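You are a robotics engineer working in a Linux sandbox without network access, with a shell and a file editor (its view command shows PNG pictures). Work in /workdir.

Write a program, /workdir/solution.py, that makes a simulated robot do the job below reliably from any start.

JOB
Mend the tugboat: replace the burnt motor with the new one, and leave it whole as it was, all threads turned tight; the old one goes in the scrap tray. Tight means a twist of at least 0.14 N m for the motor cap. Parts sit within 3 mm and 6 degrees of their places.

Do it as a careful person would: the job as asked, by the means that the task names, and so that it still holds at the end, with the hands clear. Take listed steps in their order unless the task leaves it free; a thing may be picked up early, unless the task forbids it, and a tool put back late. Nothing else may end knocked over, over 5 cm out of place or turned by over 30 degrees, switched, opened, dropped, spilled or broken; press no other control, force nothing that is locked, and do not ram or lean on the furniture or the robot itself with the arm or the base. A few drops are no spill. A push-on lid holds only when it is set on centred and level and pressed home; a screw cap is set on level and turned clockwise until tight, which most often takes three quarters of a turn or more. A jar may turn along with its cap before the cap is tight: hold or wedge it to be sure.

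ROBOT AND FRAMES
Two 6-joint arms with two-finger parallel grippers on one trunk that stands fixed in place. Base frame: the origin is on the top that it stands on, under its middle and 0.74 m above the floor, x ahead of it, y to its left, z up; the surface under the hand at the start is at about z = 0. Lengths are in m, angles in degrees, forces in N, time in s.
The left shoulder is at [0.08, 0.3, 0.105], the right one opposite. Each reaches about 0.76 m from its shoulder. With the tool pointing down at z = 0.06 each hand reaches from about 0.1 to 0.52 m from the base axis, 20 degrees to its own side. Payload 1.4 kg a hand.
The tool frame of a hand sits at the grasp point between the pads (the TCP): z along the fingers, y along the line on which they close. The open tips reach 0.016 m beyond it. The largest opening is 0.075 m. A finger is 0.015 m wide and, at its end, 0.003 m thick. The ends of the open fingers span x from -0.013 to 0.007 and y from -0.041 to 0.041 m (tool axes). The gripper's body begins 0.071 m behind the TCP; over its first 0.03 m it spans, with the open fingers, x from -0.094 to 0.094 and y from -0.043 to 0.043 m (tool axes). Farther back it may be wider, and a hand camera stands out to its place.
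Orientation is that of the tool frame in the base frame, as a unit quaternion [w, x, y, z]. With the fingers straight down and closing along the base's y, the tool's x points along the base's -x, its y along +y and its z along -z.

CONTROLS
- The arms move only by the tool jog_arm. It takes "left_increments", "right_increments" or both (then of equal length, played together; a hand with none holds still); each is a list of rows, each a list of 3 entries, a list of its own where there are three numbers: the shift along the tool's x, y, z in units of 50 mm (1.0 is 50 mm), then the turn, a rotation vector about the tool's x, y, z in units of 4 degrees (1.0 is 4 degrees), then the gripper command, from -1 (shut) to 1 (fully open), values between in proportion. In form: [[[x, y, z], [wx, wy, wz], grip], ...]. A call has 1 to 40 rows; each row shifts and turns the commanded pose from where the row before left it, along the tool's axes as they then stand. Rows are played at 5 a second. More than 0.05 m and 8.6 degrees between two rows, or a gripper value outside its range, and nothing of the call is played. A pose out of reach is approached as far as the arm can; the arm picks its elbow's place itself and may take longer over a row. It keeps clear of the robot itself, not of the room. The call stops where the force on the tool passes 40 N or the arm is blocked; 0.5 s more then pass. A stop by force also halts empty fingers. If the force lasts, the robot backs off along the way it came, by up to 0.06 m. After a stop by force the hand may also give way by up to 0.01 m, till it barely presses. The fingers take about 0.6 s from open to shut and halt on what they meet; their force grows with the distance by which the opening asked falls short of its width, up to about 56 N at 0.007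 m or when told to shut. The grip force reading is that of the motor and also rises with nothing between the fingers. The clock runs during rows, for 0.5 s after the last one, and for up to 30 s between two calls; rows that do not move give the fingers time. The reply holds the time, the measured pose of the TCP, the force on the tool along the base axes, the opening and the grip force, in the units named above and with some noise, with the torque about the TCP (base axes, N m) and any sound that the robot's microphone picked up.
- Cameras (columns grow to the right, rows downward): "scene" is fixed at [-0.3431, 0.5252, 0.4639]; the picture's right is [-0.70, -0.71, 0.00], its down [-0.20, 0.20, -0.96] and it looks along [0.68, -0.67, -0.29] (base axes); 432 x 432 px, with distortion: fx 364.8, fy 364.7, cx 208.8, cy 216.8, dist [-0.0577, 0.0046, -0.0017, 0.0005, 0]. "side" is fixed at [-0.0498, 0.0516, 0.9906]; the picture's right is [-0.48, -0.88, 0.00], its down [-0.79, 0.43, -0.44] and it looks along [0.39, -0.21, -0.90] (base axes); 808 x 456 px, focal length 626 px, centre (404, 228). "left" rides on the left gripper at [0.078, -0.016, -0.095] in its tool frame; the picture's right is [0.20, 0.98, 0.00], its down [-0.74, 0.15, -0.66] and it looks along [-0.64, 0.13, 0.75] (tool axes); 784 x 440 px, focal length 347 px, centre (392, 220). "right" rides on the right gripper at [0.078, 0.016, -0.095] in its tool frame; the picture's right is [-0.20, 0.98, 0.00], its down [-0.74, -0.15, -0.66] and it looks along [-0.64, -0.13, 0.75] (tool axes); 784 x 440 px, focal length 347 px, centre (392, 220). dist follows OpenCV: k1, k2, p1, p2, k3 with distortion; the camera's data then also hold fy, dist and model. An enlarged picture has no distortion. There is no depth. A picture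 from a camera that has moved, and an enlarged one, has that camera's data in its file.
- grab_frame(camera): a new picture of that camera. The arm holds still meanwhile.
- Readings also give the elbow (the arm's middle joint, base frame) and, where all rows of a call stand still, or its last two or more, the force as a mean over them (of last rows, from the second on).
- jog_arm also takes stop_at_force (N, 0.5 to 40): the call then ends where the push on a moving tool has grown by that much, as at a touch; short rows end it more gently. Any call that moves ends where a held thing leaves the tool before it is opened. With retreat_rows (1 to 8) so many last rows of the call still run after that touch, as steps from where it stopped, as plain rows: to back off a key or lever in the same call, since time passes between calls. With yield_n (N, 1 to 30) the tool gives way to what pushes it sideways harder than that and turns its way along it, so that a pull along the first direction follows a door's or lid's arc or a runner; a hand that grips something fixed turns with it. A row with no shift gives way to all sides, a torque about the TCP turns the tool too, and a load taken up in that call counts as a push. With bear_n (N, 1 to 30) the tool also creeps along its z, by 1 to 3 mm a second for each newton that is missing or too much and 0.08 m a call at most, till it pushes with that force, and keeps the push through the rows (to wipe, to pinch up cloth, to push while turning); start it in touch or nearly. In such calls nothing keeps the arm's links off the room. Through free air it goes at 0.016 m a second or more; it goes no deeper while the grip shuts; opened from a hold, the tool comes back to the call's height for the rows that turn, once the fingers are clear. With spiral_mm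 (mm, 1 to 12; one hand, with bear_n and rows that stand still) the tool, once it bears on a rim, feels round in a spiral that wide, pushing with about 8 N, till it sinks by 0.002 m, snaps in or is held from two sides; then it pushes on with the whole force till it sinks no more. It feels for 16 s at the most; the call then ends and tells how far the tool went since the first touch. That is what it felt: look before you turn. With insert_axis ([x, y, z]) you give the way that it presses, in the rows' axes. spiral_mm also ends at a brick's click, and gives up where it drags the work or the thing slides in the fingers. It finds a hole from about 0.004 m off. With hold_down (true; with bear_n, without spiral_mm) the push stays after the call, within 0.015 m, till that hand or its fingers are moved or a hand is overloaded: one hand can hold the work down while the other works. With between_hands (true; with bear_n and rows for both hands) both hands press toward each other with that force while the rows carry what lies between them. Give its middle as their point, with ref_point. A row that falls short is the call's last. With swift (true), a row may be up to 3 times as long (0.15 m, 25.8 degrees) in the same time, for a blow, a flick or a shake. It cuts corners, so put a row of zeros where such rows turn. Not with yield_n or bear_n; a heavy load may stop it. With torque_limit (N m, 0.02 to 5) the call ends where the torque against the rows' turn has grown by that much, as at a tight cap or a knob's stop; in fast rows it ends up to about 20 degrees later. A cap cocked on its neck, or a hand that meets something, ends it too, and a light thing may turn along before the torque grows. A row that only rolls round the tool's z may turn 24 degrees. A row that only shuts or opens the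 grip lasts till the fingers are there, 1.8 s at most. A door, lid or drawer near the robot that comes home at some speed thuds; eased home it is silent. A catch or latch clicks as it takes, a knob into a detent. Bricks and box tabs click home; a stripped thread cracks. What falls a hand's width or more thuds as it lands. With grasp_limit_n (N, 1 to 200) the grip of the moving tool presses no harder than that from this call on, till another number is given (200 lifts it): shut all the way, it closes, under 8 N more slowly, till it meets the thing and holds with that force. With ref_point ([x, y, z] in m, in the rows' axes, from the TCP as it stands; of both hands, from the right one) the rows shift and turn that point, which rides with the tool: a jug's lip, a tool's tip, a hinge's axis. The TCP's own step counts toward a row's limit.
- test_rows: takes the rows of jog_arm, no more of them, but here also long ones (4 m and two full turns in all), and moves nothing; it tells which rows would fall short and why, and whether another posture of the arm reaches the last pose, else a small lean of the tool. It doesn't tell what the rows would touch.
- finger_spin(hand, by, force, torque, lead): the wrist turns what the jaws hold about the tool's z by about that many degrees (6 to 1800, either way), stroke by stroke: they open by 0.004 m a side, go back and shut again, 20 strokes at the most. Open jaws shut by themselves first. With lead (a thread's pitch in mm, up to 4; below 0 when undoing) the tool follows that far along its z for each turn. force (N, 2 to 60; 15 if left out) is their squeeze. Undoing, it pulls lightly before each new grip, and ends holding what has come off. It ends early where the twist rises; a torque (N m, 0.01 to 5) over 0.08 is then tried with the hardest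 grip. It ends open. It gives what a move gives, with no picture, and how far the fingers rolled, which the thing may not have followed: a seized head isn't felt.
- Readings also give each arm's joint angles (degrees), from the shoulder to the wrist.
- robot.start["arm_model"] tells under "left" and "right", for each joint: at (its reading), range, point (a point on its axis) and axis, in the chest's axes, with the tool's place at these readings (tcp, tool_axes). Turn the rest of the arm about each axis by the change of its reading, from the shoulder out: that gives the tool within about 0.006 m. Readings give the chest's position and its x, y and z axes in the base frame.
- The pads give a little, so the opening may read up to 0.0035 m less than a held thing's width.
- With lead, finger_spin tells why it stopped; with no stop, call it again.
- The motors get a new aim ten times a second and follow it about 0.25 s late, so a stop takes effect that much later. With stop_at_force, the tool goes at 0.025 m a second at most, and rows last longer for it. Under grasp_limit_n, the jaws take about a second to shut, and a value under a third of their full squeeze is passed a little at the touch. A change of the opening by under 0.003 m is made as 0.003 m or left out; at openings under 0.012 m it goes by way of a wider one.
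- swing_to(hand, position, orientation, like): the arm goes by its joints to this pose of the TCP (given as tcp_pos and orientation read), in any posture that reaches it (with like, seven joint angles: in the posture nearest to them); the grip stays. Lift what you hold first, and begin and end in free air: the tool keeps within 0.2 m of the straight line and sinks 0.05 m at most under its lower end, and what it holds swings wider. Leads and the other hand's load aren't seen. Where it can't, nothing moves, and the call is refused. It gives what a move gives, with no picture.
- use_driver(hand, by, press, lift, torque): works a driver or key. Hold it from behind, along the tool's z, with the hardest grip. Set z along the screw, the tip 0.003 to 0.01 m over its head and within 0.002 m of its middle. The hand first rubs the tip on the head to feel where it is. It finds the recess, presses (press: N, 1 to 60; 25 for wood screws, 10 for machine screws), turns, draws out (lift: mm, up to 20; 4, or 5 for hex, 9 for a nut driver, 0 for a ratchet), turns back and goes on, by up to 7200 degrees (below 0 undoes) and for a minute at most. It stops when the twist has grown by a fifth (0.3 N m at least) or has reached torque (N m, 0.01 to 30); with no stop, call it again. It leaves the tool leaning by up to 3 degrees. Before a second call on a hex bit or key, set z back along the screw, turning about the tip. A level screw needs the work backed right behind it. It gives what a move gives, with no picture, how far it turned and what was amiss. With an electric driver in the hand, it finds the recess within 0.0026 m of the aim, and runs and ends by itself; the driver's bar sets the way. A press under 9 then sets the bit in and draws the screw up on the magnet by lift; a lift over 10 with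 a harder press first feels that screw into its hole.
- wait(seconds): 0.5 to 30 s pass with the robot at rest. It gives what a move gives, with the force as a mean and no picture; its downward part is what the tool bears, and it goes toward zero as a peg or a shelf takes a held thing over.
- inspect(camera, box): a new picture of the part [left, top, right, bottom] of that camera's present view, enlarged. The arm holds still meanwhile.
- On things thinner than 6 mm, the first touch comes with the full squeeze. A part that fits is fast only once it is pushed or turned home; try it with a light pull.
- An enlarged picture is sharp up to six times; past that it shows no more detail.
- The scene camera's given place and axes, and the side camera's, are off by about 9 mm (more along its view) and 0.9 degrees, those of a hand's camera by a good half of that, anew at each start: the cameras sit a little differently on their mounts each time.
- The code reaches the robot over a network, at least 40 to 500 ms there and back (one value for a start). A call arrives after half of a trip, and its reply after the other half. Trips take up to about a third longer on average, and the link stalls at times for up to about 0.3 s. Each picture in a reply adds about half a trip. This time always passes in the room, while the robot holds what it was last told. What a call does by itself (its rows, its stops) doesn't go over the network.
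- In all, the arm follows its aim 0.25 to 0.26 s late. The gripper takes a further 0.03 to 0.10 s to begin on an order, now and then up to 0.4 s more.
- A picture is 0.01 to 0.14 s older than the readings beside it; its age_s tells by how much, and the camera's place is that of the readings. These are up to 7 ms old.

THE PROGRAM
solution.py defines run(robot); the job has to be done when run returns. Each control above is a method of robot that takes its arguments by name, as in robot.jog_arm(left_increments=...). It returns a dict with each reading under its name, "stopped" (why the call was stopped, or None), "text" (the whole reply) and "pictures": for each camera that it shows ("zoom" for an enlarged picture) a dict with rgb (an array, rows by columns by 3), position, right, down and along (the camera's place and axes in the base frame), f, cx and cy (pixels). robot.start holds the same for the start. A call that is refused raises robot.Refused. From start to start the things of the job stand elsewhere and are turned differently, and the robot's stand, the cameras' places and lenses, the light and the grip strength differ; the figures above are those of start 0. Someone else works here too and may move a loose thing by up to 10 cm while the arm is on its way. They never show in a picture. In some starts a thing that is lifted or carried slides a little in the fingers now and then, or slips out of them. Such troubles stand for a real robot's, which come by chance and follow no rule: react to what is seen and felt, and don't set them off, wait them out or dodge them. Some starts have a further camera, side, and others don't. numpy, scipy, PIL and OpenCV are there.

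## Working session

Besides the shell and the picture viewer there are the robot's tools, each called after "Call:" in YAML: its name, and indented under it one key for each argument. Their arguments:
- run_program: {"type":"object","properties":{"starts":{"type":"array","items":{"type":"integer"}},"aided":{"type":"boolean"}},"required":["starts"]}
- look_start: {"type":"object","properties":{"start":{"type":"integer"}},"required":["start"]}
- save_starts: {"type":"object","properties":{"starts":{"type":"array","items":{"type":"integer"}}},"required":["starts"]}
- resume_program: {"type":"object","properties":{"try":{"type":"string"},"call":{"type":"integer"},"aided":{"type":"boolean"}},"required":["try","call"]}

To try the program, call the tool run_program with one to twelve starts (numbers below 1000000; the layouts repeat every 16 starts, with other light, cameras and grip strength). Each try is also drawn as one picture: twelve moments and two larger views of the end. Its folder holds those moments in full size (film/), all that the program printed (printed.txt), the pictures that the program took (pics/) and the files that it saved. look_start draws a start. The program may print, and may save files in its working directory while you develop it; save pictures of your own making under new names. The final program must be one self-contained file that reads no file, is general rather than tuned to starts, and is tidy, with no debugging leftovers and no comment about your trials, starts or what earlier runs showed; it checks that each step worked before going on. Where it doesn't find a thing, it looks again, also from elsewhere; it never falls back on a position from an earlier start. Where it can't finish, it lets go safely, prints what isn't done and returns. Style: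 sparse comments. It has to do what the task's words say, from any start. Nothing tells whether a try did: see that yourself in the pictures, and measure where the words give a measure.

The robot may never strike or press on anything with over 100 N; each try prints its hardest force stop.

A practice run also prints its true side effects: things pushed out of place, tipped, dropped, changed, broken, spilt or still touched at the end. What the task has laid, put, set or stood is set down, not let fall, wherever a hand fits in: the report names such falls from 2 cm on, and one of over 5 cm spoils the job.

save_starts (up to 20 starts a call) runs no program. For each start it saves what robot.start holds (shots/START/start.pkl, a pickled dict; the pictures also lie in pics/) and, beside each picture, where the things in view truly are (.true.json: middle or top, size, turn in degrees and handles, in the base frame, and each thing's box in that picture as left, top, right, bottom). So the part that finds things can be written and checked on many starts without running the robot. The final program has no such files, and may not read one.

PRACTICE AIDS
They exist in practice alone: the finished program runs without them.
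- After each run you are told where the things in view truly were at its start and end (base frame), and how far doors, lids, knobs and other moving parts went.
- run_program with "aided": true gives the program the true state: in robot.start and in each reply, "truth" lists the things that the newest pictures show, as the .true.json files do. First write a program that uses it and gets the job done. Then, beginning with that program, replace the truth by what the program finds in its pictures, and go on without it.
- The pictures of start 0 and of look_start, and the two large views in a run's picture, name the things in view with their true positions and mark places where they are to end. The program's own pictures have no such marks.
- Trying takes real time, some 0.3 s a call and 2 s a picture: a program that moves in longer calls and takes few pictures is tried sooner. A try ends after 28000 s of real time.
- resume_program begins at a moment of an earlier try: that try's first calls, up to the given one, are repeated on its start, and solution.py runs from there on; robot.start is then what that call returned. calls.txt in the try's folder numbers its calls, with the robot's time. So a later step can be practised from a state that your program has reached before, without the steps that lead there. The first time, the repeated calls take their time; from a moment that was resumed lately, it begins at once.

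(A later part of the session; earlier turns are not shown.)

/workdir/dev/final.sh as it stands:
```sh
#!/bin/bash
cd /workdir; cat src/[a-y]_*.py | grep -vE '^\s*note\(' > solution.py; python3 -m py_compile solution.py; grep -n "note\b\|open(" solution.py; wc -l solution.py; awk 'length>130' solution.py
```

```bash
cd /workdir; cp -r src src_074; dev/final.sh; cp solution.py final_075.py; sed -n 1,560p solution.py | cut -c1-140 | head -c 29000
```

```text
1574 solution.py
"""Replaces the burnt motor of the tugboat. Lengths in m (model corners in mm), angles in degrees."""
import cv2
import numpy as np
from scipy.sparse.csgraph import shortest_path
from scipy.spatial import ConvexHull
from scipy.spatial.transform import Rotation as Rot


class Trouble(Exception):
    """The job cannot go on."""


class Mishap(Trouble):
    """A step went wrong and can be tried again."""


# Geometry

def rotv(v):
    v = np.asarray(v, float)
    a = np.sqrt(v @ v)
    if a < 1e-12:
        return np.eye(3)
    x, y, z = v / a
    K = np.array([[0, -z, y], [z, 0, -x], [-y, x, 0]])
    return np.eye(3) + np.sin(a) * K + (1 - np.cos(a)) * K @ K


def logr(R):
    return Rot.from_matrix(R).as_rotvec()


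def about(axis, deg):
    a = np.radians(deg)
    i, j = (axis + 1) % 3, (axis + 2) % 3
    R = np.zeros(np.shape(a) + (3, 3))
    R[..., axis, axis] = 1
    R[..., i, i] = R[..., j, j] = np.cos(a)
    R[..., j, i] = np.sin(a)
    R[..., i, j] = -np.sin(a)
    return R


def rx(deg):
    return about(0, deg)


def ry(deg):
    return about(1, deg)


def rz(deg):
    return about(2, deg)


def pose(R=np.eye(3), p=(0, 0, 0)):
    T = np.zeros(np.broadcast_shapes(np.shape(R)[:-2], np.shape(p)[:-1]) + (4, 4))
    T[..., :3, :3], T[..., :3, 3], T[..., 3, 3] = R, p, 1
    return T


def shift(x=0.0, y=0.0, z=0.0):
    return pose(p=np.stack(np.broadcast_arrays(x, y, z), -1))


def inv(T):
    R = np.swapaxes(T[..., :3, :3], -1, -2)
    return pose(R, -(R @ T[..., :3, 3:])[..., 0])


def apply(T, P):
    P = np.asarray(P, float)
    return P @ np.swapaxes(T[..., :3, :3], -1, -2) + (T[..., None, :3, 3] if P.ndim > 1 else T[..., :3, 3])


def twist(T, x):
    return T @ pose(rotv(x[3:]), x[:3])


def untwist(A, B):
    D = inv(A) @ B
    return np.r_[D[:3, 3], logr(D[:3, :3])]


def gap(A, B):
    """Distance and angle between two poses."""
    x = untwist(A, B)
    return norm(x[:3]), np.degrees(norm(x[3:]))


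def between(A, B, step=0.01, turn=5.0):
    d, a = gap(A, B)
    x = untwist(A, B)
    return np.array([twist(A, x * s) for s in np.linspace(0, 1, int(max(d / step, a / turn)) + 2)])


def jacobian(f, n):
    """How the pose f(x) twists with each of the n entries of x."""
    T = f(np.zeros(n))
    return np.array([untwist(T, f(1e-5 * e)) / 1e-5 for e in np.eye(n)]).T


def heading(v):
    return np.degrees(np.arctan2(v[..., 1], v[..., 0]))


def wrap(deg):
    return (deg + 180) % 360 - 180


norm = np.linalg.norm
DOWN = np.diag([-1.0, 1.0, -1.0])


class Chain:
    """A swivel, three hinges in one plane and a two-joint wrist, measured off the arm model."""

    def __init__(self, model, chest):
        keep = norm(model['axis'], axis=1) > 0.5
        points, axes = np.array(model['point'])[keep] + chest, np.array(model['axis'])[keep]
        sign = np.where([1, 0, 0, 0, 1, 1], np.sign(axes[0, 2]), 1)
        mid = np.array([0, 0, 0, 0, 90, 0])
        at = (np.array(model['at'])[keep] - mid) * sign + mid
        self.lo, self.hi = np.sort((np.array(model['range'])[keep].T - mid) * sign + mid, 0)
        self.base = points[0] * [1, 1, 0]
        wrist = points[4] + axes[4] * ((points[5] - points[4]) @ axes[4])
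        flat = (np.array([*points[1:4], wrist]) - self.base) @ rz(at[0]) @ [1, 0, 1j]
        self.shoulder = flat[0]
        self.links = np.diff(flat) * np.exp(1j * np.radians(np.cumsum(at[1:4])))
        self.tip = (model['tcp'] + chest - wrist) @ self.axes(at)

    @staticmethod
    def axes(q):
        return rz(q[..., 0]) @ ry(q[..., 1:4].sum(-1) - 180) @ rx(90 - q[..., 4]) @ rz(-q[..., 5]) @ DOWN

    def bones(self, q):
        """Shoulder, elbow, wrist hinge and wrist."""
        steps = self.links * np.exp(-1j * np.radians(np.cumsum(q[..., 1:4], -1)))
        flat = self.shoulder + np.cumsum(np.concatenate([0 * steps[..., :1], steps], -1), -1)
        a = np.radians(q[..., :1])
        return self.base + np.stack([flat.real * np.cos(a), flat.real * np.sin(a), flat.imag], -1)

    def fk(self, q):
        R = self.axes(q)
        return pose(R, self.bones(q)[..., 3, :] + R @ self.tip)

    def ik(self, T):
        """Joint angles with the elbow up; NaN where the pose is too far."""
        R = T[..., :3, :3]
        wrist = T[..., :3, 3] - R @ self.tip - self.base
        swivel = heading(wrist)
        M = rz(-swivel) @ R @ DOWN
        pitch = np.degrees(np.arctan2(M[..., 0, 2], M[..., 2, 2])) + 180
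        side = 90 + np.degrees(np.arcsin(np.clip(M[..., 1, 2], -1, 1)))
        roll = -np.degrees(np.arctan2(M[..., 1, 0], M[..., 1, 1]))
        upper, fore, last = self.links
        w = np.hypot(wrist[..., 0], wrist[..., 1]) + 1j * wrist[..., 2] - self.shoulder
        w = w - last * np.exp(-1j * np.radians(pitch))
        cos = (abs(w) ** 2 + abs(upper) ** 2 - abs(fore) ** 2) / (2 * abs(w) * abs(upper))
        arm = w / abs(w) * abs(upper) * np.exp(1j * np.arccos(np.where(abs(cos) < 1, cos, np.nan)))
        lift = np.degrees(np.angle(upper * arm.conj()))
        bend = np.degrees(np.angle(fore * (w - arm).conj())) - lift
        return np.stack([swivel, lift, wrap(bend - 90) + 90, wrap(pitch - lift - bend), side, roll], -1)

    def room(self, q):
        """Least distance of the joints from their limits."""
        return np.nan_to_num(np.minimum(q - self.lo, self.hi - q).min(-1), nan=-90)


# Arms

class Arm:
    """One arm. Its readings differ from the truth by joint offsets, which the looks estimate."""
    STILL = np.array([0.04, 0.05, 0.05, 0.08, 0.08, 0.2])
    RUN_UP = np.array([0.5, 0.7, 0.8, -1.0, 0.9, 0.7])
    SAG = np.array([0, 0.5, -0.4, 0.5, 0, 0])
    STIFFNESS = np.array([80, 80, 80, 10, 10, 10])

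    def __init__(self, robot, side):
        self.robot, self.side = robot, side
        self.chain = Chain(robot.start['arm_model'][side], np.array(robot.start['chest position']))
        self.read(robot.start)
        self.aim, self.lag, self.way = self.q, np.array([0.3, 1.0, 1.0, 1.2, 0.9, 0.6]), np.zeros(6)
        self.bias, self.drift, self.looked_from = self.SAG, np.zeros(6), self.q
        self.grip, self.load, self.heard, self.sightings, self.glimpses = 1.0, None, '', 0, []
        self.guarded, self.barred = False, []
        picture = robot.start['pictures'][side]
        axes = Rot.from_matrix(np.transpose([picture[k] for k in ('right', 'down', 'along')]))
        self.eye, self.gain = inv(self.chain.fk(self.q)) @ pose(axes.as_matrix(), picture['position']), np.float32(1 / 255)

    def read(self, reply):
        s = self.side
        R = Rot.from_quat(np.roll(reply[s + '_orientation'], -1)).as_matrix()
        self.q = self.chain.ik(pose(R, reply[s + '_tcp_pos']))
        self.width = reply[s + '_gripper_width']
        self.force, self.torque = np.array(reply[s + '_ft_force']), np.array(reply[s + '_wrist_torque'])

    @property
    def T(self):
        return self.fk(self.q)

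    @property
    def camera(self):
        return self.T @ self.eye

    def fk(self, q):
        return self.chain.fk(q + self.bias + self.drift)

    def ik(self, T):
        return self.chain.ik(T) - self.bias - self.drift

    def posture(self, q):
        """The right arm's joint angles, mirrored for the left one."""
        return np.array(q, float) if self.side == 'right' else np.multiply(q, [-1, 1, 1, 1, -1, -1]) + [0, 0, 0, 0, 180, 0]

    def send(self, aims, rest=0, **options):
        """Plays joint aims as rows; returns why the motion stopped, if it did."""
        rows, stopped, told = [], None, ''
        for q in aims:
            D = untwist(self.chain.fk(self.aim), self.chain.fk(q))
            n = int(max(norm(D[:3]) / 0.048, norm(D[3:]) / 0.145)) + 1
            rows += [[(rotv(-D[3:] * i / n) @ D[:3] / n / 0.05).tolist(), (np.degrees(D[3:]) / n / 4).tolist(), self.grip]
                     for i in range(n)]
            self.aim = q
        rows += [[[0, 0, 0], [0, 0, 0], self.grip]] * rest
        while rows and not stopped:
            reply = self.robot.jog_arm(**{self.side + '_increments': rows[:40]}, **options)
            self.read(reply)
            rows, stopped, told = rows[40:], reply['stopped'], told + reply['text']
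        self.heard = ''.join(line for line in told.split('\n') if 'heard' in line) or self.heard
        self.guarded = 'would meet' in told
        if stopped or 'out of reach' in told:
            self.aim = self.q
        if self.load and self.width < self.load.width(self.T) - 0.008:
            thing, self.load = self.load, None
            thing.lose()
            thing.retakes = 3
            raise Mishap(f'the {thing.name} slipped out of the fingers')
        return stopped

    def follow(self, path, free=True):
        """Runs along joint angles, leading each joint by the lag that its friction causes. In free air
        the lead is taken off at the end, and what is still missed corrects the idea of the commanded pose."""
        start = at = self.q
        lead, way, aims = np.clip(self.aim - at, -self.lag, self.lag), self.way, []
        for q in path:
            moving = abs(q - at) > self.STILL
            way = np.where(moving, np.sign(q - at), way)
            lead, at = np.where(moving, way * self.lag, lead), np.where(moving, q, at)
            aims.append(np.clip(at + lead, self.chain.lo + 0.3, self.chain.hi - 0.3))
        if self.send(aims + aims[-1:] * 2 + [at] * free):
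            raise Mishap('the arm was stopped on its way')
        if free and self.aim is at:
            miss = (at - self.q) * (at != start)
            small = np.clip(miss, -0.5, 0.5)
            self.lag = np.clip(self.lag + 0.2 * small * way * (way == -self.way), 0.1, 2.0)
            self.aim = at - np.clip(miss, -2, 2) + 0.35 * small
        self.way = way

    def line(self, T, step=0.012, free=True):
        path = self.ik(between(self.T, T, step)[1:])
        if self.chain.room(path).min() < -4:
            raise Mishap('a pose is out of reach')
        self.follow(path, free)

    def land(self, T, free=True):
        """Comes down onto a pose with a run-up of every joint, as a short step would stick or jump."""
        q = self.ik(T)
        path = self.ik(between(self.T, self.fk(q - self.RUN_UP))[1:]) if self.chain.room(q) > -2 else q[None]
        if self.chain.room(path).min() < -2:
            raise Mishap('a pose is out of reach')
        self.follow([*path, path[-1], q], free)
        if self.guarded:
            self.barred += [q, q]
            raise Mishap('the hand would meet the robot')

    def bearing(self, q, force):
        """The aim that pushes straight down with a force, without a twist, from the posture q."""
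        sinks = (self.fk(q)[2, 3] - self.fk(q + 1e-3 * np.eye(6))[:, 2, 3]) / np.radians(1e-3)
        return q + np.degrees(force * sinks / self.STIFFNESS)

    def fingers(self, width, force=200):
        self.grip = float(np.clip(width / 0.0375 - 1, -1, 1))
        self.send([self.q], 2 if width else 6, grasp_limit_n=force)


# Pictures

ANY = (np.nan,) * 3
OPPONENT = np.array([[0.33, 1.0, 0.5], [0.33, -1.0, 0.5], [0.33, 0.0, -1.0]], np.float32)


class Solid:
    """A convex body of one colour."""

    def __init__(self, corners, colour=ANY, edges=True):
        self.v, self.colour, self.edges = np.asarray(corners, float) / 1000, colour, edges
        faces = ConvexHull(self.v).equations
        self.planes = faces[np.unique(faces.round(5), axis=0, return_index=True)[1]]

    def placed(self, T):
        normals = self.planes[:, :3] @ T[:3, :3].T
        return normals, self.planes[:, 3] - normals @ T[:3, 3]

    def depth(self, T, rays):
        """Depth at which each ray from the origin enters the body placed at T."""
        normals, offsets = self.placed(T)
        slope = rays @ normals.T
        t = -offsets / np.where(abs(slope) < 1e-12, 1e-12, slope)
        enter, leave = np.where(slope < 0, t, -np.inf).max(1), np.where(slope >= 0, t, np.inf).min(1)
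        return np.where((enter < leave) & (enter > 0), enter, np.inf)


class View:
    """A picture, with the bodies (in the camera's frame) that may hide what is looked for."""

    def __init__(self, img, f, centre, blocks=()):
        self.img, self.f, self.c, self.blocks = img, f, centre, list(blocks)
        self.size = np.array(img.shape[1::-1])
        self.soft = cv2.GaussianBlur(img, (0, 0), 0.7)

    def shrunk(self, k):
        k = max(1, int(round(k)))
        img = cv2.resize(self.img, None, fx=1 / k, fy=1 / k, interpolation=cv2.INTER_AREA)
        return View(img, self.f / k, (self.c + 0.5) / k - 0.5, self.blocks)

    def pixels(self, P):
        return P[..., :2] / np.maximum(P[..., 2:], 1e-3) * self.f + self.c

    def rays(self, uv):
        return np.concatenate([(uv - self.c) / self.f, np.ones(uv.shape[:-1] + (1,))], -1)

    def inside(self, uv, margin=3):
        return ((uv >= margin) & (uv < self.size - margin)).all(-1)

    def sample(self, uv, img=None):
        return cv2.remap(self.soft if img is None else img, uv.astype(np.float32), None, cv2.INTER_LINEAR,
                         borderMode=cv2.BORDER_REPLICATE)

    def hidden(self, margin, more=()):
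        """Mask of the pixels within a margin of the blocking bodies."""
        mask = np.zeros(self.img.shape[:2], np.uint8)
        for solid, T in (*self.blocks, *more):
            P = apply(T, solid.v)
            if P[:, 2].max() > 0:
                cv2.fillConvexPoly(mask, cv2.convexHull(np.clip(self.pixels(P), -1e5, 1e5).astype(np.int32)), 1)
        return cv2.dilate(mask, np.ones((2 * margin + 1,) * 2, np.uint8))


def step_score(seen, colour, ground):
    """How well a step of colour that is seen agrees with one from a ground to a body's colour. Where either
    is ANY, all contrast counts; for a vivid body chiefly that towards its own hue."""
    seen, wanted, hue = seen @ OPPONENT, (colour - ground) @ OPPONENT, colour @ OPPONENT * [0, 1, 1]
    size, contrast, vivid = norm(wanted, axis=-1), norm(seen, axis=-1), norm(hue, axis=-1)
    along = (seen * wanted).sum(-1) / size
    across = np.sqrt(np.maximum(contrast ** 2 - along ** 2, 0))
    plain, tinted = np.tanh(contrast / 0.15), np.tanh((seen * hue).sum(-1) / np.maximum(vivid, 0.4) / 0.15)
    vague = 0.2 * (plain + np.where(vivid > 0.4, np.maximum(tinted, 0), plain))
    return np.where(np.isnan(size), vague, (along - 0.5 * across) / size)


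class Outline:
    """Points on the visible silhouettes of a model, each with the colours expected inside and outside it."""

    def __init__(self, view, model, T, ground, spacing=4.0):
        found = [np.zeros((0, 6))]
        for k, solid in enumerate(model):
            P = apply(T, solid.v)
            if not solid.edges or P[:, 2].min() < 0.01:
                continue
            uv = view.pixels(P)
            a = cv2.convexHull(uv.astype(np.float32), returnPoints=False).ravel()
            b = np.roll(a, -1)
            side = uv[b] - uv[a]
            length = np.hypot(*side.T) + 1e-9
            ends = np.cumsum(length)
            n = int(np.clip(ends[-1] / spacing, 8, 400))
            at = (np.arange(n) + 0.5) * ends[-1] / n
            i = np.searchsorted(ends, at)
            f = 1 - (ends[i] - at) / length[i]
            f = f * P[a[i], 2] / (f * P[a[i], 2] + (1 - f) * P[b[i], 2])
            points = solid.v[a[i]] + f[:, None] * (solid.v[b[i]] - solid.v[a[i]])
            found.append(np.c_[points, side[i, 1] / length[i], -side[i, 0] / length[i], np.full(n, k)])
        found = np.concatenate(found)
        found = found[view.inside(view.pixels(apply(T, found[:, :3])))]
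        points, normals, owner = found[:, :3], found[:, 3:5], found[:, 5]
        P = apply(T, points)
        across = np.array([-0.4, -1.6, 0.4, 1.6])[:, None, None]
        rays = view.rays(view.pixels(P) + across * normals).reshape(-1, 3)
        scene = [(solid, T) for solid in model] + view.blocks
        depths = np.array([s.depth(at, rays) for s, at in scene] + [np.full(len(rays), 1e3)])
        hit, depth = depths.argmin(0).reshape(4, -1), depths.min(0).reshape(4, -1)
        colour = np.array([s.colour for s in model] + [ANY] * len(view.blocks) + [ground])[hit]
        mixed = (abs(colour[::2] - colour[1::2]).sum(-1) > 0.05).any(0)
        ok = (hit[0] == owner) & (depth[2] > P[:, 2] - 0.0015) & ~mixed & ~(norm(colour[0] - colour[2], axis=1) < 0.12)
        self.points, self.normals, self.owner, self.colours = points[ok], normals[ok], owner[ok], colour[::2, ok, None]

    def match(self, view, T, reach):
        """The best edge along each normal, and how far it can be trusted."""
        uv = view.pixels(apply(T, self.points))
        k = np.arange(-reach - 2, reach + 2.01, 0.5)
        profile = view.sample(uv[:, None] + k[:, None] * self.normals[:, None])
        score = step_score(profile[:, :-4] - profile[:, 4:], *self.colours)
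        before, at, after, k = score[:, :-2], score[:, 1:-1], score[:, 2:], k[3:-3]
        worth = np.where((at >= before) & (at > after), at, 0) * np.exp(-0.5 * (k / (reach + 0.5)) ** 2)
        best = np.arange(len(uv)), worth.argmax(1)
        a, b, c = before[best], at[best], after[best]
        away = k[best[1]] + np.clip(0.25 * (a - c) / np.minimum(a - 2 * b + c, -1e-9), -1, 1)
        level = max(np.percentile(b, 70), 0.15)
        trust = np.where((worth[best] > 0) & (b > 0.25 * level), np.minimum(b / level, 1), 0)
        return uv + away[:, None] * self.normals, trust

    def misfit(self, view, T, edges):
        P = apply(T, self.points)
        pull = np.c_[self.normals, -(self.normals * P[:, :2]).sum(1) / P[:, 2]] * view.f / P[:, 2:] @ T[:3, :3]
        return ((edges - view.pixels(P)) * self.normals).sum(1), np.c_[pull, np.cross(self.points, pull)]


class Fit:
    """The pose near a guess (camera frame) that lays a model's outline on the picture's edges, with
    the share and the count of the points that meet an edge, and whether every piece in sight has some."""

    def __init__(self, view, model, guess, spread, ground, start, reaches):
        prior = np.linalg.inv(spread)
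        self.T, self.spread, self.share, self.count, self.whole = start, spread, 0.0, 0, False
        T = start
        for reach in reaches:
            outline = Outline(view, model, T, ground)
            if len(outline.points) < 12:
                return
            for _ in range(2):
                edges, trust = outline.match(view, T, reach)
                for _ in range(3):
                    miss, J = outline.misfit(view, T, edges)
                    w = trust / (1 + (miss / (0.4 * reach)) ** 2) ** 2 / max(1.0, 0.3 * reach) ** 2
                    H = J.T @ (J * w[:, None]) + prior
                    T = twist(T, np.linalg.solve(H, J.T @ (w * miss) - prior @ untwist(guess, T)))
        good = (trust > 0) & (abs(miss) < 1.0)
        self.T, self.spread, self.share, self.count = T, np.linalg.inv(H), good.mean(), good.sum()
        pieces = [good[outline.owner == k] for k in range(len(model))]
        self.whole = self.share > 0.75 or all(piece.mean() > 0.1 for piece in pieces if len(piece) >= 15)


def slide(view, model, T, ground, reach):
    """Turns the line of sight by up to reach pixels onto the best edges; gives a score and the pose."""
    outline = Outline(view, model, T, ground, 6.0)
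    if len(outline.points) < 10:
        return 0.0, T
    uv = view.pixels(apply(T, outline.points))
    blurred = cv2.GaussianBlur(view.img, (0, 0), 1.3)
    k = np.arange(-(reach // 2), reach // 2 + 1) * 2.0
    moves = np.stack(np.meshgrid(k, k), -1).reshape(-1, 2)
    at, n = uv[:, None] + moves, 2 * outline.normals[:, None]
    score = step_score(view.sample(at - n, blurred) - view.sample(at + n, blurred), *outline.colours)
    score = np.clip(score, 0, 0.35).sum(0) / (len(uv) + 5)
    a, b = view.rays(uv.mean(0)), view.rays(uv.mean(0) + moves[score.argmax()])
    return score.max(), pose(rotv(np.cross(a, b) / norm(a) / norm(b))) @ T


def coloured_blobs(view, size, channel):
    """Middles of the patches in which one colour channel stands out, the largest first."""
    main, b, c = np.roll(np.moveaxis(view.soft, -1, 0), -channel, 0)
    mask = (main - np.maximum(b, c) > 0.12 * (main + b + c) + 0.02) & (view.hidden(2) == 0)
    mask = cv2.morphologyEx(mask.astype(np.uint8), cv2.MORPH_OPEN, np.ones((5, 5), np.uint8))
    _, _, stats, middles = cv2.connectedComponentsWithStats(mask)
    return [middles[i] for i in np.argsort(-stats[:, 4]) if i and stats[i, 4] > size ** 2]


def small_blobs(view, size):
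    """Middles of the patches of about that many pixels that have edges all round, the clearest first."""
    img = np.sqrt(view.soft) @ OPPONENT
    free = view.hidden(3) == 0
    gx, gy = (cv2.Sobel(img, -1, *d) * free[..., None] for d in ((1, 0), (0, 1)))
    xx, xy, yy = (cv2.GaussianBlur(p.sum(-1), (0, 0), 0.4 * size) for p in (gx * gx, gx * gy, gy * gy))
    weakest = xx + yy - np.hypot(xx - yy, 2 * xy)
    top = cv2.dilate(weakest, np.ones((int(size),) * 2, np.uint8))
    rows, cols = np.nonzero(free & (weakest == top) & (weakest > 2 * np.median(np.r_[0, weakest[free]])))
    return list(np.c_[cols, rows][np.argsort(-weakest[rows, cols])].astype(float))


# Models

TAN, DARK, STEEL, RED = (0.78, 0.66, 0.44), (0.2, 0.2, 0.2), (0.7, 0.7, 0.72), (0.72, 0.17, 0.16)
WHITE, CREAM, LIGHT, GREY = (0.8, 0.78, 0.74), (0.75, 0.73, 0.68), (0.9, 0.88, 0.84), (0.55, 0.54, 0.5)
YELLOW, BRASS, ORANGE, BROWN = (0.75, 0.52, 0.06), (0.65, 0.5, 0.12), (0.75, 0.35, 0.1), (0.25, 0.17, 0.14)
MAT, BLUE, GLASS = (0.35, 0.45, 0.55), (0.1, 0.25, 0.65), (0.15, 0.3, 0.5)


def prism(outline, z0, z1):
    return [(x, y, z) for z in (z0, z1) for x, y in outline]


def box(x0, x1, y0, y1, z0, z1):
    return prism([(x0, y0), (x1, y0), (x1, y1), (x0, y1)], z0, z1)


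def ring(r, z, x=0, y=0, n=32):
    return [(x + r * np.cos(a), y + r * np.sin(a), z) for a in np.arange(n) * 2 * np.pi / n]


def drum(r, z0, z1, x=0, y=0, n=32):
    return ring(r, z0, x, y, n) + ring(r, z1, x, y, n)


def boat_model():
    """The open boat in its cradle; the origin is on the table under the well, x points to the bow."""
    half = [(-90.8, 15.7), (-85.2, 27.8), (-72, 35.4), (-30, 37.4), (20.2, 37.4), (52, 33.4), (77.5, 21.6), (95.3, 5.8)]
    deck = np.array([(x, -y) for x, y in half] + [(98.5, 0)] + half[::-1])
    out = (np.roll(deck, -1, 0) - deck) @ [[0, -1], [1, 0]]
    out /= norm(out, axis=1)[:, None]
    rail = deck + 2.85 * (out + np.roll(out, 1, 0)) / (1 + (out * np.roll(out, 1, 0)).sum(1))[:, None]
    parts = [Solid(box(-112.1, 112.1, -55.8, 55.8, 0, 9.7), STEEL),
             Solid(prism(deck, 43, 44), TAN), Solid(prism(rail, 40.8, 43.9), DARK),
             Solid(prism(rail * 0.97, 39, 40) + prism(rail * [0.8, 0.5], 14, 15), RED, False),
             Solid(drum(20.15, 44, 55.4), WHITE), Solid(drum(16.3, 55.4, 66), WHITE), Solid(drum(12.75, 66, 66.02), GREY)]
    for s in (-1, 1):
        for x0, x1, y0, y1, x2, y2 in ((s * 29.15, s * 32.5, -20.4, 20.4, s * 29.45, 20.4),
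                                       (-29.15, 29.15, s * 20.45, s * 23.45, 29.15, s * 20.75)):
            parts += [Solid(box(x0, x1, y0, y1, 47.3, 47.31) + box(x0, x2, y0, y2, 49.05, 49.06), LIGHT),
                      Solid(box(x0, x1, y0, y1, 44, 47.3), GREY, False)]
        parts += [Solid(drum(3.7, 9.7, 11.6, x, s * 50.4, 12), DARK) for x in (-106.7, 106.7)]
        for x in (-56.35, 50.3):
            parts += [Solid(box(x - 6, x + 6, s * 32.2, s * 50.2, 45, 48.7), STEEL),
                      Solid(box(x - 6, x + 6, s * 42, s * 50.2, 9.7, 45), STEEL, False)]
    for x in (-72.4, 76.5):
        parts += [Solid(drum(4.1, 53, 54, x, 0, 12), DARK), Solid(drum(3, 44, 53, x, 0, 8), DARK, False)]
    bulk = [box(-112, 112, -56, 56, 0, 10), prism(rail[::2], 0, 47), drum(21, 0, 56, n=8), drum(17, 0, 66, n=8)]
    bulk += [box(x - 6, x + 6, -50, 50, 0, 49) for x in (-56, 50)] + [box(x - 4, x + 4, -4, 4, 0, 54) for x in (-72, 76)]
    return parts, [Solid(b) for b in bulk]


def cabin_model():
    parts = [Solid(box(-37, 37, -27, 27, 45.4, 47.9), RED),
             Solid(box(-35.6, 35.6, -25.1, 25.1, 0, 45.4) + box(-35, 35, -25.7, 25.7, 0, 45.4), WHITE),
             Solid(ring(10.1, 47.9, -15.2) + ring(9.3, 66, -15.2), YELLOW), Solid(drum(9.35, 66, 72, -15.2), DARK)]
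    parts += [Solid(box(35.5, 35.9, y - 5.95, y + 5.95, 27.4, 38.8), GLASS) for y in (-14.7, 0, 14.7)]
    return parts, [Solid(box(-37, 37, -27, 27, 0, 48)), Solid(drum(10.5, 48, 72, -15, n=8))]


def cap_model():
    parts = [Solid(drum(19.8, 0, 25.5) + ring(19.1, 28) + ring(18.3, 29), BLUE)]
    return parts, [Solid(drum(20.5, 0, 29, n=8))]


def motor_model(can, end):
    """The origin is at the pinion's tip."""
    parts = [Solid(drum(2.8, 0.3, 7, n=12)), Solid(ring(11.3, 7) + drum(12, 7.7, 28.6), can),
             Solid(drum(12, 28.6, 32.9) + ring(11.3, 33.6), end), Solid(drum(4, 33.6, 35.2, n=16), BRASS)]
    return parts, [Solid(drum(12.5, 7, 35, n=8)), Solid(drum(3, 0, 7, n=4))]


def tray_model():
    parts = [Solid(box(-50, 50, -37, 37, 0, 22) + box(-47, 47, -40, 40, 0, 22), ORANGE)]
    walls = [box(-50, 50, s * 36, s * 40, 0, 22) for s in (-1, 1)] + [box(s * 46, s * 50, -40, 40, 0, 22) for s in (-1, 1)]
    return parts, [Solid(b) for b in walls + [box(-50, 50, -40, 40, 0, 4)]]


def leaflet_model(x0, x1):
    """A leaning sheet with its foot on the x axis, solid down to the table; fingertips may pass its toe."""
    return Solid([(x, y, z) for x in (x0, x1) for y, z in ((14, 0), (14, 24), (152, 267), (195, 267), (195, 0))])
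```

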